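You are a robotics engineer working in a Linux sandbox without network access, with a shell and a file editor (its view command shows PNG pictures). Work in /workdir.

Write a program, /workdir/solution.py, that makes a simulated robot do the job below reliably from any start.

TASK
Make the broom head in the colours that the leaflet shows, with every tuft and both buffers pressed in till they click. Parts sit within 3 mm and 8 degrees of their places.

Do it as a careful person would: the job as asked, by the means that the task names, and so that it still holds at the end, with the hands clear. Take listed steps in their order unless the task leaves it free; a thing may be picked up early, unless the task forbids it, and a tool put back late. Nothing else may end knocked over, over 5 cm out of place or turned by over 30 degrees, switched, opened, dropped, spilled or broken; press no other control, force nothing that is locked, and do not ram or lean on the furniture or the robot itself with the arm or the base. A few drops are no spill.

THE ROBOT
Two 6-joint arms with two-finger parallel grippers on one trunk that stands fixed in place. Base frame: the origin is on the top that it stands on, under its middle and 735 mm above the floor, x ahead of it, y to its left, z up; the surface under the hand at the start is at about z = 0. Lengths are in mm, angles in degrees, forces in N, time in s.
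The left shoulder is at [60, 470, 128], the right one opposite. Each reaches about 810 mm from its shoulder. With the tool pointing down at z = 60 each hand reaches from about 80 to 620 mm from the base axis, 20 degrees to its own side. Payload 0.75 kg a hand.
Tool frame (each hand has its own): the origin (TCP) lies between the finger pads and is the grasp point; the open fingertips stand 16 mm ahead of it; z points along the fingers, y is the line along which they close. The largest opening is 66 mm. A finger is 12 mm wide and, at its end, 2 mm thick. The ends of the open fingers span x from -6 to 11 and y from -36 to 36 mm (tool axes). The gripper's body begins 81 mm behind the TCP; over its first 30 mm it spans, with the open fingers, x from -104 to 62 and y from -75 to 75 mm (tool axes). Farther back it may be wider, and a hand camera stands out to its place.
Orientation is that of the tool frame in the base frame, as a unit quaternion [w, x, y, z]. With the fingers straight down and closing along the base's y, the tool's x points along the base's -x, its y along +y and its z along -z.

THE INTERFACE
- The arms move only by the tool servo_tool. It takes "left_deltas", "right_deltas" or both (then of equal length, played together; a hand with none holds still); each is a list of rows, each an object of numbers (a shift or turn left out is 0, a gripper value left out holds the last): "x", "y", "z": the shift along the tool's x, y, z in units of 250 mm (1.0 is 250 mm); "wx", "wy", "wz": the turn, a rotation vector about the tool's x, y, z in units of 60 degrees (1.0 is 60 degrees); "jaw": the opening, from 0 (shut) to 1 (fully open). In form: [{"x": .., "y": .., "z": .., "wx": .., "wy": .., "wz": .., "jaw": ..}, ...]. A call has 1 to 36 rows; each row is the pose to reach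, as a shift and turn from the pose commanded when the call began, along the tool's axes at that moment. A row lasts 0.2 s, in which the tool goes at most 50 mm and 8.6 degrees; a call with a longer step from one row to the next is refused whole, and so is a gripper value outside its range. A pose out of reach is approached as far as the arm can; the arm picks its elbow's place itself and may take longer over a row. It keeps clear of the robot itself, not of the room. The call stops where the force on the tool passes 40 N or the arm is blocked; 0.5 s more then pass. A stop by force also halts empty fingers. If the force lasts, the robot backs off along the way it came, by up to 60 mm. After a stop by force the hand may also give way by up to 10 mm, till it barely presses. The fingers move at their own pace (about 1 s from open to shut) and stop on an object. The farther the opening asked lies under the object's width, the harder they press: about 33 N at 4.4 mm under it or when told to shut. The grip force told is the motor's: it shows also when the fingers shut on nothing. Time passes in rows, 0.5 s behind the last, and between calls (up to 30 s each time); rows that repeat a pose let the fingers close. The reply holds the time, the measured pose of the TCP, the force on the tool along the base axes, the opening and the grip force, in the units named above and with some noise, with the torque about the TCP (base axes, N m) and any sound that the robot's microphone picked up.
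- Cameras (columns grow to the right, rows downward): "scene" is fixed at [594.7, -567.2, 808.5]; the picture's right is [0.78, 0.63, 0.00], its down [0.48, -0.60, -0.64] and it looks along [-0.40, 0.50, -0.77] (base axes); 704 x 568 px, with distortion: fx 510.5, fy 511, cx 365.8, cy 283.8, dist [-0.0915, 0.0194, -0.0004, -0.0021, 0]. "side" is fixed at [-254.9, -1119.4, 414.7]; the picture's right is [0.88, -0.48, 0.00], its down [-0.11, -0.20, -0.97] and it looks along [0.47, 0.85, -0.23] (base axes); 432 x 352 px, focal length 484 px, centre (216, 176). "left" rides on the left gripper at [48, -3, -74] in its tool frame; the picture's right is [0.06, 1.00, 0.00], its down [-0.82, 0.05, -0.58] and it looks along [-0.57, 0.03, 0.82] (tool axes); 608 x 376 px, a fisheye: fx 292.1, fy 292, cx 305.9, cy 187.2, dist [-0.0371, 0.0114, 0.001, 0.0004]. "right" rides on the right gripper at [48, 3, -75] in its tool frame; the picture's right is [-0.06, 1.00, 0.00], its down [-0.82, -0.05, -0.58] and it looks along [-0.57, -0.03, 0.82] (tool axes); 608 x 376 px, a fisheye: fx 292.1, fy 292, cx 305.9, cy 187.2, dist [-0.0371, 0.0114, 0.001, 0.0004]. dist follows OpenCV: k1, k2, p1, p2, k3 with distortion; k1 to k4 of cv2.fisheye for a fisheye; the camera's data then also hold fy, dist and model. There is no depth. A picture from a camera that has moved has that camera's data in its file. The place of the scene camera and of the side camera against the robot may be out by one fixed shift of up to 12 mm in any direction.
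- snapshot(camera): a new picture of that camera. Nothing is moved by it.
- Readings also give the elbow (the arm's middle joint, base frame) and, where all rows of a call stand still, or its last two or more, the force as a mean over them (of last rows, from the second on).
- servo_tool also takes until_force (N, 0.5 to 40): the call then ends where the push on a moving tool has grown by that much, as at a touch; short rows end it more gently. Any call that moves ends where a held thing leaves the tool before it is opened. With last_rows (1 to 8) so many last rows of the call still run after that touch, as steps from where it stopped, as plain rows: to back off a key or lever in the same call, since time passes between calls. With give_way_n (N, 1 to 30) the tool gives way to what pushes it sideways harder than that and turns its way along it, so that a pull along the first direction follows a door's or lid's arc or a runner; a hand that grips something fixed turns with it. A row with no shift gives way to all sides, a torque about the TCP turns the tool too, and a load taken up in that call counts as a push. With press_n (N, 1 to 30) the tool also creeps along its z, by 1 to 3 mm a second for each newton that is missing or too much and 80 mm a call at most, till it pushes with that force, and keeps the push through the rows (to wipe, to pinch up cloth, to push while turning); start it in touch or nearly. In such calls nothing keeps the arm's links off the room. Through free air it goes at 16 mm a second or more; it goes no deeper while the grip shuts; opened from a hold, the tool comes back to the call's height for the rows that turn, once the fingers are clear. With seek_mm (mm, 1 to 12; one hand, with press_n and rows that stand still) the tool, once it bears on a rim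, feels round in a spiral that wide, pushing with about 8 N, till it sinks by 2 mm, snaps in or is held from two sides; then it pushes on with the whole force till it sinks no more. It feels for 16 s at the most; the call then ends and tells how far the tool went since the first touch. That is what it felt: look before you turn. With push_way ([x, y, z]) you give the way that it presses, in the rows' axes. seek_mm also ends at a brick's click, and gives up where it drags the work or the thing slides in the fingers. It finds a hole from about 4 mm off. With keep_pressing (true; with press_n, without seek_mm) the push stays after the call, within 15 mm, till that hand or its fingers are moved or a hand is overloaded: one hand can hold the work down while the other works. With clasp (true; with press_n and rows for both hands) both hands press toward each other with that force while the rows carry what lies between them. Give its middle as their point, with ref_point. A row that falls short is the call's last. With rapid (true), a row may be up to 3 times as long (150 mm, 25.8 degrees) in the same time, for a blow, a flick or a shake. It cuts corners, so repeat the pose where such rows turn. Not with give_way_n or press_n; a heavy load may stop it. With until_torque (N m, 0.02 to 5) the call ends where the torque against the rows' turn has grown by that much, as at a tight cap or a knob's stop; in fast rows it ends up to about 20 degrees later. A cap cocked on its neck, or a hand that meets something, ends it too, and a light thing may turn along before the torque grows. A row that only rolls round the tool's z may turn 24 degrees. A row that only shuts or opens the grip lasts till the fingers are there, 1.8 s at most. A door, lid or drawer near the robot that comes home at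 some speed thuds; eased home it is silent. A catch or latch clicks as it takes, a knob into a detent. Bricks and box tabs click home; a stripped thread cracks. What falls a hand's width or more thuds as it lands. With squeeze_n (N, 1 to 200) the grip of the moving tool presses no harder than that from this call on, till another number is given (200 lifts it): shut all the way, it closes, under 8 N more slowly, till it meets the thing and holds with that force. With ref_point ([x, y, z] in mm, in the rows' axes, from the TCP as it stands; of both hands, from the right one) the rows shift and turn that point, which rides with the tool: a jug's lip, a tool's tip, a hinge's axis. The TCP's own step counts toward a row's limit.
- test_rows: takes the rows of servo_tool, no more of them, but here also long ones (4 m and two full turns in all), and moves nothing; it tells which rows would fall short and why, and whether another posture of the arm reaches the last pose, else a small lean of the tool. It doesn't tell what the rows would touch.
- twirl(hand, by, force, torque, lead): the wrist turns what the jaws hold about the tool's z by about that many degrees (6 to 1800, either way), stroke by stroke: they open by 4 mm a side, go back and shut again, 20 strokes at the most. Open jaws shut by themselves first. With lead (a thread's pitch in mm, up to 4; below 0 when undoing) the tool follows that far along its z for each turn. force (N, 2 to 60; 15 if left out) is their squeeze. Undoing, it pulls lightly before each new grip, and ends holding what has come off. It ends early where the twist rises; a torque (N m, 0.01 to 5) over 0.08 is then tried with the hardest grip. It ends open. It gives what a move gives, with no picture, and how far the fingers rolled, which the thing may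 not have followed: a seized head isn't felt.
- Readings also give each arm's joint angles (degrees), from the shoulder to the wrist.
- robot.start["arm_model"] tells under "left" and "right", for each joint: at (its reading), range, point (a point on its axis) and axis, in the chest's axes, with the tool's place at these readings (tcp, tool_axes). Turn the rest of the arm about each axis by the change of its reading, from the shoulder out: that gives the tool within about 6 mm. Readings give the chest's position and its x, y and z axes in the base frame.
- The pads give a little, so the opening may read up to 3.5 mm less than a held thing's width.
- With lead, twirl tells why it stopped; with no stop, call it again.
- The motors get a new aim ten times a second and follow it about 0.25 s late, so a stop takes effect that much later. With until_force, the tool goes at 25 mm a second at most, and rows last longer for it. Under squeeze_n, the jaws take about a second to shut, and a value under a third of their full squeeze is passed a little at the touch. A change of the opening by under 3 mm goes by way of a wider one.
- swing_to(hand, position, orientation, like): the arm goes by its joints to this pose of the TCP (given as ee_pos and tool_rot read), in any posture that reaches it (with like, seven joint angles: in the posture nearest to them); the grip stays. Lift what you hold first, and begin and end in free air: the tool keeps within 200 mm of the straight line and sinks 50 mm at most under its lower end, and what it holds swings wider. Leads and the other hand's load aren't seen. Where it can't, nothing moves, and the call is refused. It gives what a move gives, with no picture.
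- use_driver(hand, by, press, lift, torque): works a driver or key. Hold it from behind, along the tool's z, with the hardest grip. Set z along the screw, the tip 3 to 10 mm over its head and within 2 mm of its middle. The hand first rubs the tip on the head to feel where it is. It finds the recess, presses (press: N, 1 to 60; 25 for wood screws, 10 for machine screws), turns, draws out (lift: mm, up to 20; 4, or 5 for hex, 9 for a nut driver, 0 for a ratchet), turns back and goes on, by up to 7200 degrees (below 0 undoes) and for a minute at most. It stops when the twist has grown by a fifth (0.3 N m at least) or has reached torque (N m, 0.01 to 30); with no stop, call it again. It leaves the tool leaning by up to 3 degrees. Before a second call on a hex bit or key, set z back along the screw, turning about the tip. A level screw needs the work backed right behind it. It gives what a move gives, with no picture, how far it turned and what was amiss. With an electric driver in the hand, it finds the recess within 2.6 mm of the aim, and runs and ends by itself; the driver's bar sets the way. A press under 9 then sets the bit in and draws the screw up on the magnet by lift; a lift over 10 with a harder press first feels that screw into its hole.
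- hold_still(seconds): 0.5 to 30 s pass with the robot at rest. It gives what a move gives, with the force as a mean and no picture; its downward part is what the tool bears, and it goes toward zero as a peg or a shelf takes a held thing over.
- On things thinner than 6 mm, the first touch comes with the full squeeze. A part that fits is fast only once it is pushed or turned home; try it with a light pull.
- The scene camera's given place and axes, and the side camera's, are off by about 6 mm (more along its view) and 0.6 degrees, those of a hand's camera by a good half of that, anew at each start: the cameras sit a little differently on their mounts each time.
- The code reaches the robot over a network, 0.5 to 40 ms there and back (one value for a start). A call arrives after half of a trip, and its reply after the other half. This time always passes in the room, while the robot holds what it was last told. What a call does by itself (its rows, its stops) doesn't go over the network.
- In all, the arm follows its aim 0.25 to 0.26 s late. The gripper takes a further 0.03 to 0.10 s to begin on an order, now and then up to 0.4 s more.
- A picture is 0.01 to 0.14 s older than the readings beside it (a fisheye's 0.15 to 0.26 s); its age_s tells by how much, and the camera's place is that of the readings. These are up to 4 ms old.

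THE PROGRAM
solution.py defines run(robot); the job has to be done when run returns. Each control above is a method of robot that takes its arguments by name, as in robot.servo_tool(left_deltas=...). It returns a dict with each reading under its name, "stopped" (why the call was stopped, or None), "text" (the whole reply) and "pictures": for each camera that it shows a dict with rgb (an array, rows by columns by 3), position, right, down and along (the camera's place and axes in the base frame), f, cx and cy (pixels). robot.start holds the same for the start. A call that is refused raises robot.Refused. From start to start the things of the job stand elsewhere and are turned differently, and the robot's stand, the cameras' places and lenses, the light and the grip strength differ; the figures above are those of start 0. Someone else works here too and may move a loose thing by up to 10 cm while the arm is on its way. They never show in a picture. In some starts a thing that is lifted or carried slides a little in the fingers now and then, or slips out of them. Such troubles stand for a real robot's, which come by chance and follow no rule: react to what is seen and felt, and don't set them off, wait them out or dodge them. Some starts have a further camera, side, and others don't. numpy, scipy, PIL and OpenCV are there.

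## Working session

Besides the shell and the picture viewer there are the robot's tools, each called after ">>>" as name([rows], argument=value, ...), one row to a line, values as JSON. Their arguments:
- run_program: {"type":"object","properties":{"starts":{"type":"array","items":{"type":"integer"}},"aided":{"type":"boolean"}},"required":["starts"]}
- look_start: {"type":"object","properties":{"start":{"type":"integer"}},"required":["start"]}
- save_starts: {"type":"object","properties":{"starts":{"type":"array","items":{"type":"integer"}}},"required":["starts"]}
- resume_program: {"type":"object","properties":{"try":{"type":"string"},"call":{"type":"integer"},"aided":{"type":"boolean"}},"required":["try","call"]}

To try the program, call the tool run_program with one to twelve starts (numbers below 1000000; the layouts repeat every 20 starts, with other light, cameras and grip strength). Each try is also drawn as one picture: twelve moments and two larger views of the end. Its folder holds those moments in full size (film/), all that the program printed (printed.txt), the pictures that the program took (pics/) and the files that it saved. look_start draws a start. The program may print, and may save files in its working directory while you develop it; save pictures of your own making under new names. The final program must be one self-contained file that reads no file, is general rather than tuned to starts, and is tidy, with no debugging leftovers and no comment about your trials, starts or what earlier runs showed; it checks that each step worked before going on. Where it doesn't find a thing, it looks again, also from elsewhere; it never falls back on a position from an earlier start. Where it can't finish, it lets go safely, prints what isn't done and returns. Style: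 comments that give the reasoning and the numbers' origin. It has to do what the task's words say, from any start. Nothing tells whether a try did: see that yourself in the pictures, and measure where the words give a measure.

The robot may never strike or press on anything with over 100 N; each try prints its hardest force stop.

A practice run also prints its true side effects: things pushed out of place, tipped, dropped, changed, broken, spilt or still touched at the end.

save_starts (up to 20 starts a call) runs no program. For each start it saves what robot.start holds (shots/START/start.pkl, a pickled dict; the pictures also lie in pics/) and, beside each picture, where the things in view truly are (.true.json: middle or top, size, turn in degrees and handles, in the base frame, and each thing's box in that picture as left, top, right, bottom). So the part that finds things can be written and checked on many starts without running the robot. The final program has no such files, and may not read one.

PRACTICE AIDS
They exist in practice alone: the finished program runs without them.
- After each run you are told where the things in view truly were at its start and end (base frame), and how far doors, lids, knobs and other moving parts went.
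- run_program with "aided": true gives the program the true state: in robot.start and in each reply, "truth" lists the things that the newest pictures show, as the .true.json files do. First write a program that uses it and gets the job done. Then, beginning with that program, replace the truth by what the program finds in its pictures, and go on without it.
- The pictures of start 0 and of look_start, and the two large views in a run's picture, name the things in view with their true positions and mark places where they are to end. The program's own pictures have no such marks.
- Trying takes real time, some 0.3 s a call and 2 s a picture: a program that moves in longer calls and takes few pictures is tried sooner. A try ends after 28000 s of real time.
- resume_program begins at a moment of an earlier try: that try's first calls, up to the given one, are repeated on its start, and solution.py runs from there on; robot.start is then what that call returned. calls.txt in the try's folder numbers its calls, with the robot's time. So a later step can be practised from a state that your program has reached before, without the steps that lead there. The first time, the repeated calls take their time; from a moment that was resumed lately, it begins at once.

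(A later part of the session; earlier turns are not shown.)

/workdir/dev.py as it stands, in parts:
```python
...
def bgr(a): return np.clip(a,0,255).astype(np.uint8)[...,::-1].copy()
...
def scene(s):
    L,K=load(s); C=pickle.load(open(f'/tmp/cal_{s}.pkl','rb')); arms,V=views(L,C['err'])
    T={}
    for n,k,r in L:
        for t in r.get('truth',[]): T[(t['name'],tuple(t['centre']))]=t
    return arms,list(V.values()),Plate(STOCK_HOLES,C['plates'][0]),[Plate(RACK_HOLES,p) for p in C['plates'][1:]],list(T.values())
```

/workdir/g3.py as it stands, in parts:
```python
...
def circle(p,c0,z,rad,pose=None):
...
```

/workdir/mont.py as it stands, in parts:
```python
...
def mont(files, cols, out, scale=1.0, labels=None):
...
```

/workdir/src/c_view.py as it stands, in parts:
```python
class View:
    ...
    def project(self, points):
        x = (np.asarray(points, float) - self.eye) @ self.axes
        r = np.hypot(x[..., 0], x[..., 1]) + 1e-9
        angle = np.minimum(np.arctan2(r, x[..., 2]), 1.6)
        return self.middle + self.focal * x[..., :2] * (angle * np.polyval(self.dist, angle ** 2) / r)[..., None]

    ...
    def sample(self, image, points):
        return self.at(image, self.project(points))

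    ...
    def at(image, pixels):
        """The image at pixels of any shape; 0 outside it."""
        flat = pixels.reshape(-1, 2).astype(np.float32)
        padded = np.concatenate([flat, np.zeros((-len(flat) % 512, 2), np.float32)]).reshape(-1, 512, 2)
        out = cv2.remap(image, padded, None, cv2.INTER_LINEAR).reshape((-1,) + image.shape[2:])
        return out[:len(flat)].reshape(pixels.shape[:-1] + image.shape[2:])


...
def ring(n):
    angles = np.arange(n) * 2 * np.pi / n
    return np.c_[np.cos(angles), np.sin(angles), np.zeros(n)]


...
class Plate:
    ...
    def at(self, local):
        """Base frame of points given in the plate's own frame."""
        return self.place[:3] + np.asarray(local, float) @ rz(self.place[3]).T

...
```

```bash
cd /workdir && cat src/c_view.py src/d_fit.py
```

```text
class View:
    """A picture of a hand's fisheye camera, with the camera's true pose."""

    def __init__(self, arm, picture):
        self.arm, self.q, self.gap = arm, arm.q, arm.gap
        self.rgb = picture["rgb"].astype(np.float32)
        self.focal = np.array([picture["f"], picture["fy"]])
        self.middle = np.array([picture["cx"], picture["cy"]])
        self.dist = np.r_[picture["dist"][::-1], 1.0]
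        p, axes = arm.read_pose
        given = np.array([picture["right"], picture["down"], picture["along"]]).T
        self.mount = axes.T @ (picture["position"] - p), axes.T @ Rotation.from_matrix(given).as_matrix()
        self.holes = np.zeros((0, 2))       # pixels of the middles of holes
        self.named = []                     # (plate, which of its holes, their pixels)
        self.slopes, self.colour, self.evidence = {}, None, None
        self.place(arm.error)

    def place(self, error):
        self.tool = p, axes = self.arm.true_pose(self.q, error)
        self.eye = p + axes @ (self.mount[0] + error[6:9])
        self.axes = axes @ turn(error[9:12]) @ self.mount[1]

    @cached_property
    def clear(self):
        """1 where the picture shows the scene, 0 on the fingers and outside the lens's circle."""
        mask = np.zeros(self.rgb.shape[:2], np.uint8)
        cv2.circle(mask, self.middle.astype(int), int(1.04 * self.focal[0]), 1, -1)
        corners = np.array([(x, y + self.gap / 2, z) for z, xs, ys in ((16, (-1, 10), (0, 2)), (-62, (-22, 33), (0, 36)))
                            for x in xs for y in ys])
        share = np.linspace(0, 1, 6)[:, None, None, None]
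        edges = (share * corners[:, None] + (1 - share) * corners).reshape(-1, 3)
        for side in (1, -1):
            pixels = self.project(self.tool[0] + (edges * [1, side, 1]) @ self.tool[1].T)
            cv2.fillConvexPoly(mask, cv2.convexHull(pixels.astype(np.int32)), 0)
        return cv2.erode(mask, np.ones((7, 7))).astype(np.float32)

    def project(self, points):
        x = (np.asarray(points, float) - self.eye) @ self.axes
        r = np.hypot(x[..., 0], x[..., 1]) + 1e-9
        angle = np.minimum(np.arctan2(r, x[..., 2]), 1.6)
        return self.middle + self.focal * x[..., :2] * (angle * np.polyval(self.dist, angle ** 2) / r)[..., None]

    def rays(self, pixels):
        x = (np.asarray(pixels, float) - self.middle) / self.focal
        bent = np.linalg.norm(x, axis=-1, keepdims=True) + 1e-9
        angle = bent
        for _ in range(6):
            angle = bent / np.polyval(self.dist, angle ** 2)
        return np.concatenate([x * np.sin(angle) / bent, np.cos(angle)], axis=-1) @ self.axes.T

    def on_plane(self, pixels, z):
        rays = self.rays(pixels)
        return self.eye + rays * (z - self.eye[2]) / rays[..., 2:]

    def gradients(self, blur):
        """Change per pixel, along rows and columns, of log brightness and (weighted up) of two hues."""
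        if blur not in self.slopes:
            r, g, b = np.log(cv2.GaussianBlur(self.rgb, (0, 0), blur) + 15).transpose(2, 0, 1)
            dv, du = np.gradient(np.dstack([(r + g + b) / 3, 1.5 * (b - r), 1.5 * (g - r)]), axis=(0, 1))
            self.slopes[blur] = du.astype(np.float32), dv.astype(np.float32)
        return self.slopes[blur]

    def sample(self, image, points):
        return self.at(image, self.project(points))

    @staticmethod
    def at(image, pixels):
        """The image at pixels of any shape; 0 outside it."""
        flat = pixels.reshape(-1, 2).astype(np.float32)
        padded = np.concatenate([flat, np.zeros((-len(flat) % 512, 2), np.float32)]).reshape(-1, 512, 2)
        out = cv2.remap(image, padded, None, cv2.INTER_LINEAR).reshape((-1,) + image.shape[2:])
        return out[:len(flat)].reshape(pixels.shape[:-1] + image.shape[2:])


def level_grid(xs, ys, z):
    x, y = np.meshgrid(xs, ys, indexing="ij")
    return np.stack([x, y, np.full(x.shape, float(z))], axis=-1)


def ring(n):
    angles = np.arange(n) * 2 * np.pi / n
    return np.c_[np.cos(angles), np.sin(angles), np.zeros(n)]


def fit_rim(view, image, centre, radius, span=3.0):
    """Fit a level circle that is dark inside. Gives its centre, its radius and the share of its rim seen."""
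    spokes, radii = ring(32), np.arange(radius - span, radius + span + 0.01, 0.2)
    basis, centre = np.c_[spokes[:, :2], np.ones(32)], np.array(centre, float)
    for _ in range(3):
        profiles = view.sample(image, centre + spokes[:, None] * radii[:, None])
        found = radii[ndimage.gaussian_filter1d(profiles, 1.5, axis=1, order=1).argmax(axis=1)]
        weight = np.ones(32)
        for _ in range(5):
            fit = np.linalg.lstsq(basis * weight[:, None], found * weight, rcond=None)[0]
            weight = 1 / np.hypot(1, (found - basis @ fit) / 0.4)
        centre[:2] += fit[:2]
    return centre, fit[2], np.mean(np.abs(found - basis @ fit) < 0.6)


def find_holes(view, z=30.0):
    """Pixels of the middles of all holes in full view: dark discs of a hole's size in a lighter surface."""
    red = cv2.GaussianBlur(view.rgb[..., 0], (0, 0), 0.6)       # both woods are lightest in red
    grid = level_grid(np.arange(120.0, 500), np.arange(-500.0, 500), z)
    flat = np.log(view.sample(red, grid) + 8)
    r = np.hypot(*np.mgrid[-12:13, -12:13])
    inside = cv2.filter2D(flat, -1, ((r < 5) / np.sum(r < 5)).astype(np.float32))
    around = cv2.erode(cv2.GaussianBlur(flat, (0, 0), 1), ((r > 9.5) & (r < 11)).astype(np.uint8))
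    score = around - inside
    pixels = []
    for i, j in np.argwhere((score == ndimage.maximum_filter(score, 15)) & (score > 0.2)):
        centre, radius, seen = fit_rim(view, red, grid[i, j], HOLE_R)
        if seen > 0.8 and abs(radius - HOLE_R) < 1.4:
            pixels.append(view.project(centre))
    return np.array(pixels).reshape(-1, 2)


class Plate:
    """The stock or a rack: a level pattern of holes at (x, y, z, yaw)."""

    def __init__(self, pattern, place):
        self.pattern, self.place = pattern, np.array(place, float)

    def at(self, local):
        """Base frame of points given in the plate's own frame."""
        return self.place[:3] + np.asarray(local, float) @ rz(self.place[3]).T

    def local(self, points):
        return (points - self.place[:3]) @ rz(self.place[3])

    @property
    def holes(self):
        return self.at(np.c_[self.pattern, np.zeros(len(self.pattern))])


def match_pattern(points, pattern, yaws, near=None, within=0.0):
    """The (x, y, yaw) that lays most of the pattern on the points, and the pairs (point, hole) that it makes."""
    best = 0.0, None, None
    for yaw in yaws:
        turned = pattern @ rz(yaw)[:2, :2].T
        shifts = (points[:, None] - turned).reshape(-1, 2)
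        if near is not None:
            shifts = shifts[np.linalg.norm(shifts - near, axis=1) < within]
        if len(shifts):
            apart = np.linalg.norm(points[None, :, None] - turned - shifts[:, None, None], axis=3)
            scores = np.exp(-(apart.min(axis=1) / 7) ** 2).sum(axis=1)
            k = scores.argmax()
            if scores[k] > best[0]:
                best = scores[k], (*shifts[k], yaw), apart[k]
    if best[1] is None:
        return None, np.zeros((0, 2), int)
    return best[1], np.argwhere((best[2] < 11) & (best[2] == best[2].min(axis=0)))


class Calibration:
    """Fits the arms' errors and the plates' places to all the holes that the hand cameras have seen.

    The readings are some degrees off, but nearly all of that is a fixed zero in each joint and the
    camera's seat on its mount, and pictures of the known hole patterns from several sides fix those.
    """

    # What each term of Arm.error is expected to be, after the robot's description.
    SPREAD = np.array([2.0] * 6 + [3.0] * 3 + [0.35] * 3 + [0.3, 0.3] + [2.0, 3.0, 4.0])

    def __init__(self, arms):
        self.arms, self.views, self.stock, self.racks = arms, [], None, []

    @property
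    def plates(self):
        return [self.stock] + self.racks

    def add(self, view, refit=True):
        """Name the holes in a view and use them. Gives the number of the stock's holes among them."""
        view.holes = left = find_holes(view)
        known = any(v.arm is view.arm for v in self.views)
        if self.stock is None:
            place, pairs = match_pattern(view.on_plane(left, STOCK_Z)[:, :2], STOCK_HOLES, range(-30, 31, 2))
            if len(set(pairs[:, 1] % 7)) < 7 or len(pairs) < 11:    # short of that, it might be a column off
                return 0
            self.stock = Plate(STOCK_HOLES, (*place[:2], STOCK_Z, place[2]))
        for plate in self.plates:
            points = view.on_plane(left, plate.place[2])[:, :2]
            yaws = plate.place[3] + (np.arange(-4, 5, 2) if known else np.arange(-10, 11, 2))
            _, pairs = match_pattern(points, plate.pattern, yaws, plate.place[:2], 18 if known else 60)
            if not known and plate is self.stock and (len(set(pairs[:, 1] % 7)) < 7 or len(pairs) < 11):
                return 0
            if len(pairs) >= 2 and (known or plate is self.stock):
                view.named.append((plate, pairs[:, 1], left[pairs[:, 0]]))
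                left = np.delete(left, pairs[:, 0], axis=0)
        if known and len(self.racks) < 2:
            points = view.on_plane(left, RACK_Z)[:, :2]
            place, pairs = match_pattern(points, RACK_HOLES, self.stock.place[3] + np.arange(-4, 5, 2))
            if len(pairs) >= 6 and all(np.linalg.norm(r.place[:2] - place[:2]) > 150 for r in self.plates):
                self.racks.append(Plate(RACK_HOLES, (*place[:2], RACK_Z, place[2])))
                view.named.append((self.racks[-1], pairs[:, 1], left[pairs[:, 0]]))
        if view.named:
            self.views.append(view)
            if refit:
                self.fit()
        return sum(len(which) for plate, which, _ in view.named if plate is self.stock)

    def fit(self):
        def misfit(values):
            for arm, error in zip(self.arms, values[:34].reshape(2, -1)):
                arm.error = error
            for plate, place in zip(self.plates, values[34:].reshape(-1, 3)):
                plate.place[[0, 1, 3]] = place      # heights are reckoned from the plates
            holes = {plate: plate.holes for plate in self.plates}
            out = []
            for view in self.views:
                view.place(view.arm.error)
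                seen = view.project(np.concatenate([holes[plate][which] for plate, which, _ in view.named]))
                miss = (seen - np.concatenate([pixels for _, _, pixels in view.named])).ravel() / 0.4
                out.append(miss / (1 + miss ** 2) ** 0.3)       # a wrongly named hole counts for little
            out += [arm.error / self.SPREAD for arm in self.arms]
            return np.concatenate(out)

        start = np.concatenate([arm.error for arm in self.arms] + [plate.place[[0, 1, 3]] for plate in self.plates])
        misfit(least_squares(misfit, start, x_scale="jac", max_nfev=15, ftol=1e-4).x)


# A tuft from the tip of its peg up: peg, metal ferrule, cone of bristles. A buffer is a disc with a bore.
PEG_R, PEG_LENGTH, FERRULE_R, FERRULE_TO, HEAD_R, HEAD_TO, TUFT_LENGTH = 5.7, 13.5, 7.8, 22.0, 12.3, 78.0, 80.0
TAPER = (HEAD_R - FERRULE_R) / (HEAD_TO - FERRULE_TO)
BUFFER_R, BUFFER_HEIGHT, BORE_R = 17.8, 16.0, 4.3
STRETCH = np.linspace(-1, 1, 5)         # an outline is made of stretches of five points


def ramp(x, zero, one):
    return np.clip((x - zero) / (one - zero), 0, 1)


def cone_radius(h):
    return FERRULE_R + TAPER * (h - FERRULE_TO)


def outline_table(rims, flanks):
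    """Stretches of a round part's outline as rows of (h, r, angle, side, then what they count for).

    Angles go round the axis from the side that faces the eye. The last five numbers: weight as a
    colour edge seen end-on and from the side, the same as a silhouette, and the side that metal is on.
    """
    rows = [(h, r, a + 0.33 * STRETCH, 0, *use) for h, r, angles, use in rims for a in angles]
    rows += [(h, r, 0, side, *use) for h, r, use in flanks for side in (-1, 1)]
    return np.array([np.broadcast_arrays(*row, STRETCH)[:-1] for row in rows]).transpose(1, 0, 2)


NEAR, FAR, ROUND = (-0.8, 0, 0.8), (2.2, 3.14, 4.08), np.arange(8) * np.pi / 4
TUFT_OUTLINE = outline_table(
    [(0, PEG_R, NEAR, (0, 0.4, 0, 0, 0)),
     (PEG_LENGTH, FERRULE_R, NEAR, (0, 2, 0, 0, 1)), (FERRULE_TO, FERRULE_R, NEAR, (0, 2, 0, 0, -1)),
     (HEAD_TO, HEAD_R, NEAR, (0.7, 0.5, 1, 0, 0)), (HEAD_TO + 1, HEAD_R, FAR, (0.7, 0.7, 1, 1, 0))],
    [(6 + 4 * STRETCH, PEG_R, (0, 0.4, 0, 0, 0))]
    + [(h + 5 * STRETCH, cone_radius(h + 5 * STRETCH), (0, 1, 0, 1, 0)) for h in (29, 42, 55, 68)])
BUFFER_OUTLINE = outline_table(
    [(BUFFER_HEIGHT, BORE_R, ROUND, (1, 1, 0, 0, 0)), (BUFFER_HEIGHT, BUFFER_R, FAR, (1, 1, 1, 1, 0)),
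     (0, BUFFER_R, NEAR, (1, 1, 1, 1, 0))],
    [(8 + 7 * STRETCH, BUFFER_R, (0, 1, 0, 1, 0))])


class Part:
    """A tuft or a buffer: the middle of its underside (foot) and the way its axis points from there."""

    def __init__(self, kind, foot, axis=UP):
        self.kind, self.foot, self.axis = kind, np.array(foot, float), np.array(axis, float)
        self.is_tuft = kind != "buffer"
        self.length = TUFT_LENGTH if self.is_tuft else BUFFER_HEIGHT

    @property
    def upright(self):
        return self.axis[2] > 0.97

    def at(self, h):
        return self.foot + np.multiply.outer(h, self.axis)

    def distance(self, points):
        """From points to the part's surface; below 0 inside."""
        h = (points - self.foot) @ self.axis
        radius = cone_radius(np.clip(h, FERRULE_TO, TUFT_LENGTH)) if self.is_tuft else BUFFER_R
        across = np.linalg.norm(points - self.at(h), axis=-1) - radius
        along = np.abs(h - self.length / 2) - self.length / 2
        return np.hypot(np.maximum(across, 0), np.maximum(along, 0)) + np.minimum(np.maximum(across, along), 0)


def outline_match(view, kind, feet, axes, blur, held=False):
    """For each of many poses of a part: how much of its outline the view bears out, and of how much.

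    An outline counts where colour changes across it in one sense all along a stretch, where the
    part's own kind ends at it, and where the ferrule makes it lighter and bluer on one side.
    """
    h, r, angle, side, *use = BUFFER_OUTLINE if kind == "buffer" else TUFT_OUTLINE
    edge_end_on, edge_side, shape_end_on, shape_side, metal = (x[:, 0] for x in use)
    up = np.sum((view.eye - feet) * axes, axis=1, keepdims=True)
    front = view.eye - feet - up * axes
    away = np.linalg.norm(front, axis=1, keepdims=True) + 1e-9
    front /= away
    # A cone's flanks are seen where the line of sight grazes it; from near its axis its head hides them.
    reach = BUFFER_R + 0 * up if kind == "buffer" else cone_radius(up)
    angle = (angle + side * np.arccos(np.clip(reach / away, -1, 1))[..., None])[..., None]
    sideways = ramp(away / np.maximum(up, 1e-9), 0.17, 0.32)
    feet, axes, front = (x[:, None, None] for x in (feet, axes, front))
    centres = feet + h[..., None] * axes
    pixels = view.project(centres + r[..., None] * (np.cos(angle) * front + np.sin(angle) * np.cross(axes, front)))
    normal = np.gradient(pixels, axis=2)[..., ::-1] * [1, -1]
    normal /= np.linalg.norm(normal, axis=-1, keepdims=True) + 1e-9
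    du, dv = view.gradients(blur)
    change = (view.at(du, pixels) * normal[..., :1] + view.at(dv, pixels) * normal[..., 1:]).mean(axis=2) * blur
    step = np.where(metal, metal * (change @ [0.5, 0.8, 0.3]), np.linalg.norm(change, axis=-1))
    edge = step / (np.abs(step) + 0.12)
    # The silhouette is tested 2 mm to either side of the outline.
    middle = feet + axes * (BUFFER_HEIGHT / 2 if kind == "buffer" else 55)
    outward = np.sign(np.sum((pixels - view.project(middle)) * normal, axis=-1, keepdims=True)) * normal
    outward *= 2 * blur * view.focal[0] / np.linalg.norm(centres - view.eye, axis=-1, keepdims=True)
    own = view.evidence[KINDS.index(kind)]
    shape = (view.at(own, pixels - outward) - view.at(own, pixels + outward)).mean(axis=2)
    seen = 1.0 if held else view.at(view.clear, pixels).min(axis=2)
    edge_weight = seen * (edge_end_on + sideways * (edge_side - edge_end_on))
    shape_weight = seen * (shape_end_on + sideways * (shape_side - shape_end_on)) * 0.6
    return np.sum(edge * edge_weight + shape * shape_weight, axis=1), np.sum(edge_weight + shape_weight, axis=1)


def match(views, kind, feet, axes, blur, held=False):
    """For each pose, how well the views bear out its outline: about 1 for a true one, little where little is seen."""
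    feet, axes = np.broadcast_arrays(np.atleast_2d(feet), np.atleast_2d(axes))
    found, sought = np.sum([outline_match(view, kind, feet, axes, blur, held) for view in views], axis=0)
    return found / (sought + 4) / (0.36 if kind == "cream" else 0.55)     # cream has faint edges on the board


def climb(score, start, steps, rounds):
    """Pattern search with a score that takes many rows at once: the best arguments near start."""
    best, steps = np.array(start, float), np.array(steps, float)
    one = np.concatenate([np.eye(len(best)), -np.eye(len(best))])
    moves = np.unique(np.concatenate([one, (one[:, None] + one).reshape(-1, len(best))]), axis=0)
    moves = moves[np.argsort(np.abs(moves).sum(axis=1))]        # a tie goes to standing still
    for _ in range(rounds):
        for _ in range(8):
            k = score(best + moves * steps).argmax()
            if k == 0:
                break
            best = best + moves[k] * steps
        steps /= 2
    return best


def square(reach, step):
    return level_grid(*[np.arange(-reach, reach + 0.01, step)] * 2, 0).reshape(-1, 3)


def fit_upright(views, part, reach=6.0):
    """Slide an upright part to where it matches best, and give that match."""
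    feet = part.foot + square(reach, 1.5)
    foot = feet[match(views, part.kind, feet, UP, 1.4).argmax()]
    xy = climb(lambda v: match(views, part.kind, np.c_[v, np.full(len(v), foot[2])], UP, 0.8), foot[:2], [0.6] * 2, 3)
    part.foot, part.axis = np.r_[xy, foot[2]], UP
    return match(views, part.kind, part.foot, UP, 0.8)[0]


def bend(part, across, v):
    """Poses near the part's: rows of v move its two ends along two ways across it, and all of it lengthwise."""
    low, high = (16, HEAD_TO) if part.is_tuft else (-24, BUFFER_HEIGHT)
    top = part.at(high) + v[:, :2] @ across
    axes = top - part.at(low) - v[:, 2:4] @ across
    axes /= np.linalg.norm(axes, axis=1, keepdims=True)
    return top - (high - v[:, 4:]) * axes, axes


def fit_free(views, part):
    """Move and turn a part that lies or leans to where it matches best, and give that match."""
    side = unit(np.cross(part.axis, [0.01, 0, 1]))
    across = np.array([side, np.cross(side, part.axis)])
    v = np.zeros(5)
    for blur, step, rounds in ((2.0, 2.5, 1), (1.4, 1.2, 1), (0.8, 0.6, 2)):
        v = climb(lambda v: match(views, part.kind, *bend(part, across, v), blur), v, [step] * 5, rounds)
    (part.foot,), (part.axis,) = bend(part, across, v[None])
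    return match(views, part.kind, part.foot, part.axis, 0.8)[0]
```

```bash
cd /workdir && cat src/e_find.py src/dbg.py dev.py m12.py e6.py mk.sh
```

```text
class Bench:
    """The things that stay put. BOXES are in the stock's frame: (x, y) of the middle, half sizes, top."""

    BOXES = np.array([(82.5, 0, 167.5, 400, MAT_Z), (125, 230, 50, 115, RACK_Z), (125, -230, 50, 115, RACK_Z),
                      (0, 0, 52, 122, STEP_Z), (0, 0, 30, 190, STEP_Z), (0, 0, 38, 175, STEP_Z),
                      (0, 0, 38, 140, STOCK_Z)])
    SHEET, SHEET_SLOPE = (420, 297), 60     # the leaflet is an A3 sheet on a sloping stand

    def __init__(self, stock, arms):
        self.stock, self.arms, self.sheet = stock, arms, None

    @property
    def seats(self):
        """Where the tip of a peg rests in each hole: the stock's 14, then the racks', which go through."""
        racks = [np.c_[RACK_HOLES + rack, np.full(7, MAT_Z - STOCK_Z)] for rack in self.BOXES[1:3, :2]]
        return self.stock.at(np.concatenate([np.c_[STOCK_HOLES, np.full(14, -HOLE_DEPTH)]] + racks))

    def height(self, points, margin=0.0):
        """The top of what lies under these points; the table is at 0."""
        local = self.stock.local(points)
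        top = np.zeros(local.shape[:-1])
        for x, y, half_x, half_y, z in self.BOXES:
            over = (np.abs(local[..., 0] - x) < half_x + margin) & (np.abs(local[..., 1] - y) < half_y + margin)
            top = np.where(over, np.maximum(top, z), top)
        return top

    def distance_to_uprights(self, points):
        """From points to the leaflet on its stand, the arms' feet and the camera post; below 0 inside."""
        corner, axes = self.sheet
        along, up, out = np.moveaxis((points - corner) @ axes, -1, 0)
        gaps = [np.maximum(np.maximum(out, np.abs(along) - self.SHEET[0] / 2), np.maximum(-up, up - self.SHEET[1]))]
        for centre, radius, top in [((0, 0), 50, 900)] + [(arm.shoulder[:2], 105, 90) for arm in self.arms]:
            gaps.append(np.maximum(np.linalg.norm(points[..., :2] - centre, axis=-1) - radius, points[..., 2] - top))
        return np.min(gaps, axis=0)

    def interpret(self, view):
        """Give a view its colours and its evidence: per pixel, looks like each of KINDS or like none.

        Colours are ratios to the board's colour, which takes out light, exposure and cast. Typical logs
        (lightness, red-green, green-blue): cream (0, .04, .07), golden (-.6, .36, .72), dark (-1.6, .33,
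        .27), rubber (-1.35, 0, -.08), stock (-.2, .25, .32), rack (-.85, .4, .25). Cream is so near the
        board's colour that the grain of the bristles has to be there too.
        """
        points = self.stock.at(level_grid(np.arange(-75, 245, 12), np.arange(-390, 391, 12), MAT_Z - STOCK_Z))
        bare = points[(self.height(points, 12) == MAT_Z) & (view.sample(view.clear, points) > 0.9)]
        bare = bare[np.argsort(np.linalg.norm(bare - view.eye, axis=1))[:300]]
        if len(bare) >= 20:
            view.arm.board_colour = np.median(view.sample(view.rgb, bare), axis=0)
        view.colour = view.rgb / view.arm.board_colour
        r, g, b = np.log(smooth(view.colour, 1) + 0.02).transpose(2, 0, 1)
        light, red, yellow = (r + g + b) / 3, r - g, g - b
        grey = np.log(view.colour.mean(axis=2) + 0.1)
        grain = smooth(np.abs(smooth(grey, 0.7) - smooth(grey, 1.8)), 2)
        cream = (ramp(red + yellow, 0.02, 0.07) * ramp(red + yellow, 0.34, 0.26) * ramp(red, -0.01, 0.015)
                 * ramp(yellow, -0.03, 0.01) * ramp(light, -0.85, -0.55) * ramp(grain, 0.007, 0.014))
        golden = ramp(yellow, 0.42, 0.56) * ramp(red, 0.6, 0.5) * ramp(light, -1.7, -1.4)
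        dark = ramp(light, -1.0, -1.3) * ramp(red, 0.12, 0.2) * ramp(red, 0.6, 0.5) * ramp(yellow, 0.62, 0.5)
        rubber = ramp(light, -0.85, -1.1) * ramp(red, 0.14, 0.08)
        # Thin lines are only mixed colours at edges.
        kinds = [smooth(cv2.morphologyEx(x, cv2.MORPH_OPEN, np.ones((5, 5))), 0.8) for x in (cream, golden, dark, rubber)]
        view.evidence = kinds + [np.clip(1 - sum(kinds), 0, 1)]
        return view

    def find_sheet(self, views):
        """Place the leaflet by its light lower edge against the table behind the board, then by its sides."""
        xs, ys = np.arange(252.0, 330), np.arange(-150.0, 151, 6) - self.stock.place[1]
        light = np.log(mosaic(views, self.stock.at(level_grid(xs, ys, 4 - STOCK_Z))).mean(axis=2) + 0.05)
        rise = np.clip(np.nan_to_num(ndimage.gaussian_filter1d(light, 1.5, axis=0, order=1)), -0.1, 0.1)
        columns, slants = np.arange(len(ys)), np.tan(np.radians(np.arange(-8, 8.1, 0.5)))
        rows = np.arange(len(xs))[:, None, None] - slants[:, None] * (ys - ys.mean())
        lines = ndimage.map_coordinates(rise, [rows, columns + 0 * rows], order=1).mean(axis=2)
        i, k = np.unravel_index(lines.argmax(), lines.shape)
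        foot = self.stock.at([xs[i], ys.mean(), 4 - STOCK_Z])
        # Its axes: to the right as it is read, up along the slope, and out of the paper.
        axes = rz(self.stock.place[3] + math.degrees(math.atan(slants[k])) - 90) @ rx(self.SHEET_SLOPE)
        half = self.SHEET[0] // 2
        along = np.arange(-half - 130.0, half + 131, 2)
        light = np.log(mosaic(views, foot + level_grid(along, np.arange(6, 80, 6), 0) @ axes.T).mean(axis=2) + 0.05)
        rise = np.nan_to_num(ndimage.gaussian_filter1d(light, 1.5, axis=0, order=1)).mean(axis=1)
        self.sheet = foot + axes[:, 0] * (along[(rise[:-half] - rise[half:]).argmax()] + half), axes

    def read_leaflet(self, views):
        """The kind of tuft for each of STOCK_HOLES, from the panel "from above"; None if it is not plain.

        The panel is the sheet's lower right one. It draws the stock as a bar of 134 by 29 mm with
        the tufts as dots, 15.1 by 15.8 mm apart, which are told by their colour against the wood.
        """
        foot, axes = self.sheet
        picture = mosaic(views, foot + level_grid(np.arange(35.0, 215), np.arange(25.0, 110), 0) @ axes.T)
        logs = np.nan_to_num(np.log(picture + 0.05)).astype(np.float32)
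        bar = np.pad(np.full((134, 29), 1 / (134 * 29)), 6, constant_values=-1 / (146 * 41 - 134 * 29))
        fits = cv2.matchTemplate(-logs[..., 2], bar.astype(np.float32), cv2.TM_CCORR)
        middle = np.array(np.unravel_index(fits.argmax(), fits.shape)) + (np.array(bar.shape) - 1) / 2
        dots = middle + STOCK_HOLES[:, ::-1] * [-15.1 / 40, 15.8 / 42]
        dot, left, right = (View.at(smooth(logs, 1.0), (dots + [shift, 0])[:, ::-1]) for shift in (0, -7.5, 7.5))
        red, _, blue = (dot - (left + right) / 2).T
        self.dbg = fits.max(), middle, red, blue, picture
        kinds = np.select([(blue > 0.35) & (red > 0), (blue < 0.2) & (red > -0.05), red < -0.25], KINDS[:3], "")
        return kinds.tolist() if fits.max() > 0.5 and all(kinds) else None


def smooth(image, blur):
    return cv2.GaussianBlur(image, (0, 0), blur)


def mosaic(views, points):
    """The median colour of the points in the views that show them from near; NaN where none does."""
    colours = np.array([np.where(((view.sample(view.clear, points) > 0.9)
                                  & (np.linalg.norm(points - view.eye, axis=-1) < 430))[..., None],
                                 view.sample(view.colour, points), np.nan) for view in views])
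    count = np.sum(~np.isnan(colours), axis=0)
    ordered = np.sort(colours, axis=0)      # NaN sorts last
    return sum(np.take_along_axis(ordered, k[None], axis=0)[0] for k in (np.maximum(count - 1, 0) // 2, count // 2)) / 2


def occupancy(views, points):
    """For each kind, 0 to 1: how well the views agree that it fills these points.

    A view in which a point looks like another part says nothing, as that part may stand in the way.
    """
    votes = np.zeros((5, len(points)), np.float32)
    for view in views:
        weight = ramp(np.linalg.norm(points - view.eye, axis=1), 450, 300)
        near = np.flatnonzero(weight)
        if len(near):
            pixels = view.project(points[near])
            weight = weight[near] * view.at(view.clear, pixels)
            votes[:, near] += [weight * view.at(layer, pixels) for layer in view.evidence]
    return votes[:4] / (votes[:4] + 1.5 * votes[4] + 0.6)


def views_of(views, part, most=7):
    """The nearest views that show most of the part."""
    points = part.at(np.linspace(0, part.length, 5))
    shown = [view for view in views if view.sample(view.clear, points).mean() > 0.55]
    return sorted(shown, key=lambda view: np.linalg.norm(view.eye - points[2]))[:most]


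class Search:
    """Finds loose parts in a set of views: the occupancy proposes poses, and their outlines decide."""

    PITCH, ORIGIN = 5.0, np.array([110.0, -570.0, 5.0])     # the grid covers the board and a hand's width round it

    def __init__(self, views, bench, known):
        self.views, self.bench = views, bench
        self.grid = self.ORIGIN + self.PITCH * np.moveaxis(np.indices((104, 229, 24)), 0, -1)
        free = (self.grid[..., 2] > bench.height(self.grid, 3) + 1) & (bench.distance_to_uprights(self.grid) > 6)
        self.volume = np.zeros((4,) + free.shape, np.float32)
        self.volume[:, free] = occupancy(views, self.grid[free])
        for part in known:
            self.erase(part)

    def filled(self, kind, points):
        cells = np.moveaxis((points - self.ORIGIN) / self.PITCH, -1, 0)
        return ndimage.map_coordinates(self.volume[KINDS.index(kind)], cells, order=1)

    def fill(self, part):
        return self.filled(part.kind, part.at(np.linspace(0.4, 0.9, 6) * part.length)).mean()

    def erase(self, part):
        middle = ((part.at(part.length / 2) - self.ORIGIN) / self.PITCH).astype(int)
        near = tuple(slice(max(0, k - 14), k + 15) for k in middle)
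        self.volume[(slice(None),) + near] *= part.distance(self.grid[near]) > 6

    def upright(self, kind):
        """Parts that stand on what is under them, or in a hole there."""
        floor = self.grid[:, :, 0] * [1, 1, 0]
        floor[..., 2] = self.bench.height(floor)
        if kind == "buffer":        # a black disc with none around it
            r = self.PITCH * np.hypot(*np.mgrid[-6:7, -6:7])
            disc, around = r < 15, (r > 24) & (r < 32)
            signs = ndimage.convolve(self.filled(kind, floor + 11 * UP), disc / disc.sum() - around / around.sum())
        else:
            signs = smooth(np.mean([self.filled(kind, floor + h * UP) for h in range(30, 67, 9)], axis=0), 0.7)
        for place in peaks(signs, 7, 0.3)[:12]:
            x, y, z = floor[place]
            heights = {z, float(self.bench.height(floor[place], 6)), float(self.bench.height(floor[place], -6))}
            if kind != "buffer":
                heights |= {seat[2] for seat in self.bench.seats if math.dist(seat[:2], (x, y)) < 8}
            parts = [Part(kind, (x, y, z)) for z in heights]
            views = views_of(self.views, parts[0])
            if len(views) >= 2:
                yield max(((fit_upright(views, part), part) for part in parts), key=lambda found: found[0])

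    def tilted(self, kind):
        """Parts at any angle through the densest spots that are left."""
        n = np.arange(400)
        z = 1 - 1.4 * (n + 0.5) / len(n)        # a spiral of directions, down to 24 degrees under the level
        axes = np.c_[np.sqrt(1 - z * z) * np.cos(2.4 * n), np.sqrt(1 - z * z) * np.sin(2.4 * n), z]
        for cell in peaks(ndimage.gaussian_filter(self.volume[KINDS.index(kind)], 1.0), 7, 0.3)[:10]:
            if kind == "buffer":
                ways = axes[z > -0.1][::2]
                feet = self.grid[cell] - ways * BUFFER_HEIGHT / 2
            else:
                ways = np.tile(axes, (6, 1))
                feet = self.grid[cell] - ways * np.repeat(np.arange(28, 74, 9), len(n))[:, None]
                sign = np.mean([self.filled(kind, feet + h * ways) for h in range(27, 76, 8)], axis=0)
                sunk = np.any([p[:, 2] < self.bench.height(p, -5) for p in (feet + 5 * ways, feet + 75 * ways)], axis=0)
                best = np.argsort(sunk - sign)[:150]
                feet, ways = feet[best], ways[best]
            views = views_of(self.views, Part(kind, feet[0], ways[0]))
            if len(views) >= 2:
                order = np.argsort(-match(views, kind, feet, ways, 2.0))
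                # Which end is the head shows only in the details, so the best pose each way round is refined.
                for k in {order[0], order[(ways[order] @ ways[order[0]] < 0).argmax()]}:
                    part = Part(kind, feet[k], ways[k])
                    yield fit_free(views, part), part

    def parts(self, wanted):
        """The best parts, as many of each kind as wanted at the most."""
        found, doubtful = [], []

        def take(candidates, least):
            for quality, part in sorted(candidates, key=lambda candidate: -candidate[0]):
                DBG.append((quality, self.fill(part), part))
                if quality > least and self.fill(part) > 0.2 and sum(p.kind == part.kind for p in found) < wanted[part.kind]:
                    found.append(part)
                    self.erase(part)
                else:
                    doubtful.append((quality, part))

        take([candidate for kind in KINDS if wanted[kind] for candidate in self.upright(kind)], 0.7)
        short = [kind for kind in KINDS if sum(part.kind == kind for part in found) < wanted[kind]]
        take(doubtful + [candidate for kind in short for candidate in self.tilted(kind)], 0.5)
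        return found


def peaks(values, width, least):
    """Indices of the local maxima above least, highest first."""
    found = np.argwhere((values == ndimage.maximum_filter(values, width)) & (values > least))
    return sorted(map(tuple, found), key=lambda index: -values[index])
DBG=[]
import pickle, time
class Spy:
    """dev only: records calls"""
    def __init__(s,robot): s._r=robot; s.start=robot.start; s.Refused=robot.Refused; s.log=[('start',{},s.cp(robot.start))]; s.truth=robot.start.get('truth'); s.t=0
    def cp(s,r):
        d={k:v for k,v in r.items() if k!='pictures'}; d['pictures']={c:dict(p) for c,p in r.get('pictures',{}).items()}; return d
    def __getattr__(s,n):
        f=getattr(s._r,n)
        def g(**k):
            r=f(**k); s.log.append((n,k,s.cp(r))); s.truth=r.get('truth',s.truth); s.t=r.get('time_s',s.t)
            extra={a:b for a,b in r.items() if not a.startswith(('left','right','chest')) and a not in('text','pictures','truth','time_s','taken','head pan, tilt','stops so far') and b}
            if extra: say('   reply',n,extra)
            return r
        return g
SPY=None; _F=None
def say(*a):
    global _F
    if _F is None: _F=open('say.txt','w')
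    print('%d %.0fs'%(len(SPY.log)-1,SPY.t),*[np.round(x,2).tolist() if isinstance(x,np.ndarray) else round(x,2) if isinstance(x,float) else x for x in a],file=_F,flush=True)
def keep(tag,**k): SPY.log.append(('keep',k,{'tag':tag,'pictures':{}})) if 0 else KEEP.append((len(SPY.log)-1,tag,k))
KEEP=[]
_run=run
def run(robot):
    global SPY
    SPY=Spy(robot)
    try: _run(SPY)
    finally: pickle.dump((SPY.log,KEEP),open('log.pkl','wb'))
import glob,pickle,cv2,numpy as np,json
np.set_printoptions(suppress=True,linewidth=170,precision=2)
for f in sorted(glob.glob('/workdir/src/[a-z]_*.py')): exec(compile(open(f).read(),f,'exec'))
from mont import mont
def load(d):
    o=pickle.load(open(f'/workdir/runs/{d}/log.pkl','rb'))
    if isinstance(o,list): return [('snapshot' if r['tag']=='snap' else r['tag'],{},r) for r in o],[]
    return o
def views(L,err=None):
    class R: start=L[0][2]
    arms={h:Arm(R,h) for h in('left','right')}; V={}
    if err is not None: arms['left'].error,arms['right'].error=[np.r_[e,np.zeros(17-len(e))] for e in err]
    for i,(n,k,r) in enumerate(L):
        if 'left_ee_pos' in r:
            for a in arms.values(): a.read(r)
        for h in arms:
            if h in r.get('pictures',{}) and i>0: V[i]=View(arms[h],r['pictures'][h])
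    return arms,V
def bgr(a): return np.clip(a,0,255).astype(np.uint8)[...,::-1].copy()
def truth(s):
    T={}
    for c in ('scene','left','right','side'):
        for t in json.load(open(f'/workdir/shots/{s%20}/pics/000_{c}.true.json'))['things']: T[(t['name'],tuple(t['centre']))]=t
    return list(T.values())
def scene(s):
    L,K=load(s); C=pickle.load(open(f'/tmp/cal_{s}.pkl','rb')); arms,V=views(L,C['err'])
    T={}
    for n,k,r in L:
        for t in r.get('truth',[]): T[(t['name'],tuple(t['centre']))]=t
    return arms,list(V.values()),Plate(STOCK_HOLES,C['plates'][0]),[Plate(RACK_HOLES,p) for p in C['plates'][1:]],list(T.values())
from dev import *
import time,sys,dev
for s in sys.argv[1:]:
    arms,V,st,racks,T=scene(s if '_' in s else f'009_start{s}'); B=Bench(st,list(arms.values())); t=time.time()
    for v in V: B.interpret(v)
    B.find_sheet(V); r=B.read_leaflet(V); t1=time.time(); f,m,red,blue,pic=B.dbg
    print(s,r and ''.join(k[0] for k in r),'| red',np.sort(red)[[3,4,7,8]],'blue',np.sort(blue)[[7,8]],end=' ')
    dev.DBG.clear(); P=Search(V,B,[]).parts(dict(cream=6,golden=4,dark=4,buffer=2)); print('time',round(time.time()-t1,1)); TP={}; used=set(); D=[]; FP={}
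    seen=set()
    for q,f,p in dev.DBG:
        if id(p) in seen: continue
        seen.add(id(p))
        c=p.at(p.length/2); d=[np.linalg.norm(c-t['centre']) if p.kind in t['name'] else 999 for t in T]; k=np.argmin(d)
        if p in P:
            if d[k]>14: print('   FALSE',p.kind,p.foot.round(),p.axis,np.array([q,f])); continue
            TP.setdefault(p.kind,[]).append([q,f]); used.add(k)
            if p.axis[2]<1 or T[k]['tilt']: print('   tilted',p.kind,c-T[k]['centre'],p.foot,p.axis,round(np.degrees(np.arccos(p.axis[2]))),T[k]['tilt'],np.array([q,f]))
            else: D.append((p.kind,c,np.array(T[k]['centre'])))
        elif d[k]>14 and f>.2: FP[p.kind]=max(FP.get(p.kind,0),round(float(q),2))
    A=np.array([np.r_[t[:2],1] for _,c,t in D]); Y=np.array([c[:2] for _,c,t in D]); R=Y-A@np.linalg.lstsq(A,Y,rcond=None)[0]
    print('   ',*[(k,np.min(x,0).round(2).tolist()) for k,x in TP.items()],'false',FP,'err',np.linalg.norm(R,axis=1).max().round(1),max(abs(c[2]-t[2]) for _,c,t in D),'missed',[(t['name'],t['tilt']) for k,t in enumerate(T) if k not in used])
    pickle.dump(([(p.kind,p.foot,p.axis) for p in P],B.sheet,st.place),open(f'/tmp/parts{s}.pkl','wb'))
STATIONS=[(280,40,220,0),(330,100,220,0),(280,160,220,0),(280,220,220,-45),(380,220,220,-45),(380,220,220,0),(300,230,220,0),(330,280,220,45),(430,280,220,45),(430,280,220,90),(280,340,220,0),(280,460,220,0),(380,400,270,-90),(480,400,270,-90)]
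def run(robot):
    arms=[Arm(robot,'left'),Arm(robot,'right')]; cal=Calibration(arms)
    for a in arms: a.swing(np.array([300,a.side*450,280.]),attitude(0))
    for a in arms:
        a.move((np.array([215,a.side*20,215.]),attitude(0))); n=cal.add(a.look()); say(a.name,n,cal.stock.place)
        c=cal.stock.place[:3]
        for dx,dy,z,yaw,lean in((0,30,150,-50,0),(-20,60,150,-30,20),(10,60,170,50,-10),(70,200,200,0,0),(100,260,170,-20,10)):
            a.move((np.array([c[0]+dx,c[1]+a.side*dy,z]),attitude(a.side*yaw,lean))); n=cal.add(a.look()); say(a.name,n,len(cal.racks))
        for x,y,z,yaw in STATIONS:
            a.move((np.array([x,a.side*y,z]),attitude(a.side*yaw,-20))); cal.add(a.look(),refit=False)
        cal.fit(); say(a.error,cal.stock.place,[r.place for r in cal.racks])
        a.move((np.array([300,a.side*450,280.]),attitude(0)))
    keep('cal',err=[a.error for a in arms],plates=[p.place for p in cal.plates])
#!/bin/bash
cat src/[a-z]_*.py "$@" > solution.py
```

```bash
cd /workdir && cat e5.py && ls runs && ls /tmp/cal_* /tmp/parts* && cat recal.py mont.py
```

```text
STIFF=np.array([400.,230,340,60,100,30])
def give(a,point,force):
    q=a.q; p,axes=a.fk(q); x=p+axes@point
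    J=np.array([(lambda f:f[0]+f[1]@point-x)(a.fk(q+d*.01))/.01 for d in np.eye(6)]).T   # mm/deg
    return np.degrees(J.T@force*57.3/1000/STIFF),J
def run(robot):
    S=pickle.load(open('/workdir/state0.pkl','rb'))
    a=Arm(robot,'right'); a.error=S['cal']['err'][1]; stock=Plate(STOCK_HOLES,S['cal']['plates'][0]); hole=stock.holes[1]
    tip=np.array([17.41,.07,66.92]); axis=unit([-.28,0,-.96]); R=attitude(45,12)
    R=turn(np.degrees(np.cross(R@axis,UP)))@R
    tipnow=lambda: a.pose[0]+a.pose[1]@tip-hole
    a.swing(hole+[0,0,40]-R@tip,R)
    P=hole+[0,0,2.5]-R@tip
    a.move((P+[0,0,3],R)); a.move((P,R),rest=1); say('settle',a.settle(P,R,tip,across=.4,height=1,tries=8))
    a.move((hole+[0,0,-12]-R@tip,R),step=2,rest=1); say('in',tipnow(),a.force); base=a.ik(*a.command)
    for F in range(4,41,4):
        dq,J=give(a,tip,-UP*F); r=a.servo([a.fk(base+dq)]*2,[None]*2); say('  press',F,tipnow(),a.force,a.gap)
        if r['stopped'] or 'click' in r['text']: say(r['text'][-200:]); break
    a.servo(a.in_small_steps([a.fk(a.q+a.sag)]),[None]*9); say('unload',tipnow(),a.force)
    r=robot.snapshot(camera='right'); say([t for t in r['truth'] if 'golden' in t['name'] and t['centre'][0]<300])
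    for k in range(5):
        r=robot.servo_tool(right_deltas=[dict(zip('xyz',(a.read_pose[1].T@UP*3/250).tolist()))]*2); a.read(r); say('pull',tipnow(),a.force,a.gap,r['stopped'])
    r=robot.snapshot(camera='right'); say([t for t in r['truth'] if 'golden' in t['name'] and t['centre'][0]<300])
    print(open('say.txt').read())
002_start0
003_start0
003_start13
003_start4
004_start0
005_start0
006_start0
007_start0
008_start0
009_start1
009_start11
009_start14
009_start16
009_start17
009_start2
009_start3
009_start5
009_start8
009_start9
/tmp/cal_009_start1.pkl
/tmp/cal_009_start11.pkl
/tmp/cal_009_start14.pkl
/tmp/cal_009_start16.pkl
/tmp/cal_009_start17.pkl
/tmp/cal_009_start2.pkl
/tmp/cal_009_start3.pkl
/tmp/cal_009_start5.pkl
/tmp/cal_009_start8.pkl
/tmp/cal_009_start9.pkl
/tmp/parts1.pkl
/tmp/parts11.pkl
/tmp/parts14.pkl
/tmp/parts16.pkl
/tmp/parts17.pkl
/tmp/parts2.pkl
/tmp/parts3.pkl
/tmp/parts5.pkl
/tmp/parts8.pkl
/tmp/parts9.pkl
from dev import *
import sys,time
for s in sys.argv[1:]:
    L,K=load(s); arms,V=views(L); cal=Calibration(list(arms.values())); t=time.time()
    for n,i in enumerate(sorted(V)):
        V[i].place(V[i].arm.error); cal.add(V[i],refit=n%20<6)
        if n%20==19: cal.fit()
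    res=[np.linalg.norm(v.project(p.holes[w])-px,axis=1) for v in cal.views for p,w,px in v.named]; res=np.concatenate(res)
    print(s,len(res),'px',np.median(res).round(2),np.percentile(res,95).round(2),cal.stock.place,[(rz(-cal.stock.place[3])@(r.place[:3]-cal.stock.place[:3])).round(1).tolist() for r in cal.racks],'%.0fs'%(time.time()-t))
    print('   ',*[a.error for a in arms.values()],sep='\n    ')
    pickle.dump(dict(err=[a.error for a in arms.values()],plates=[p.place for p in cal.plates]),open(f'/tmp/cal_{s}.pkl','wb'))
import sys, cv2, numpy as np
def mont(files, cols, out, scale=1.0, labels=None):
    ims=[cv2.imread(f) if isinstance(f,str) else f for f in files]
    ims=[cv2.resize(i,None,fx=scale,fy=scale,interpolation=cv2.INTER_CUBIC if scale>1 else cv2.INTER_AREA) for i in ims]
    h=max(i.shape[0] for i in ims); w=max(i.shape[1] for i in ims)
    rows=(len(ims)+cols-1)//cols
    M=np.zeros((rows*h,cols*w,3),np.uint8)
    for k,i in enumerate(ims):
        i=i.copy()
        if labels: cv2.putText(i,str(labels[k]),(4,16),0,0.55,(0,255,255),2)
        M[k//cols*h:k//cols*h+i.shape[0],k%cols*w:k%cols*w+i.shape[1]]=i
    cv2.imwrite(out,M)
if __name__=='__main__':
    mont(sys.argv[4:],int(sys.argv[2]),sys.argv[1],float(sys.argv[3]),[f.split('/')[-1][:-4] for f in sys.argv[4:]])
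```

View /workdir/start0/pics/000_scene.png

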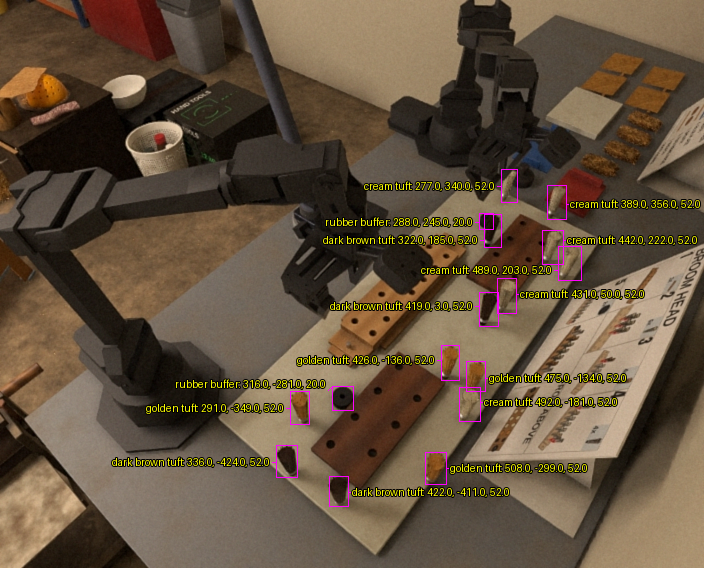

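```bash
cd /workdir && cat > p1.py <<'E'
from dev import *
arms,V,st,racks,T=scene('009_start1')
ims=[]
for side in (1,-1):
    c=st.at([0,160*side,-6])
    vs=sorted([v for v in V if v.sample(v.clear,c[None])[0]>.9],key=lambda v:np.linalg.norm(v.eye-c))[:6]
    for v in vs:
        u=v.project(c).round().astype(int); im=bgr(v.rgb); im=cv2.copyMakeBorder(im,40,40,40,40,0)
        im=im[u[1]:u[1]+80,u[0]:u[0]+80]; im=cv2.resize(im,None,fx=4,fy=4,interpolation=cv2.INTER_CUBIC)
        for z,r in((22,3.5),(36,3.5)):
            for p in v.project(st.at([0,160*side,z-36])+ring(8)*r): cv2.circle(im,tuple((((p-u+40)+.5)*4-.5).round().astype(int).tolist()),1,(0,255,0),-1)
        ims.append(im)
mont(ims,4,'v/a.png')
E
python3 p1.py
```

```text
(no output)
```

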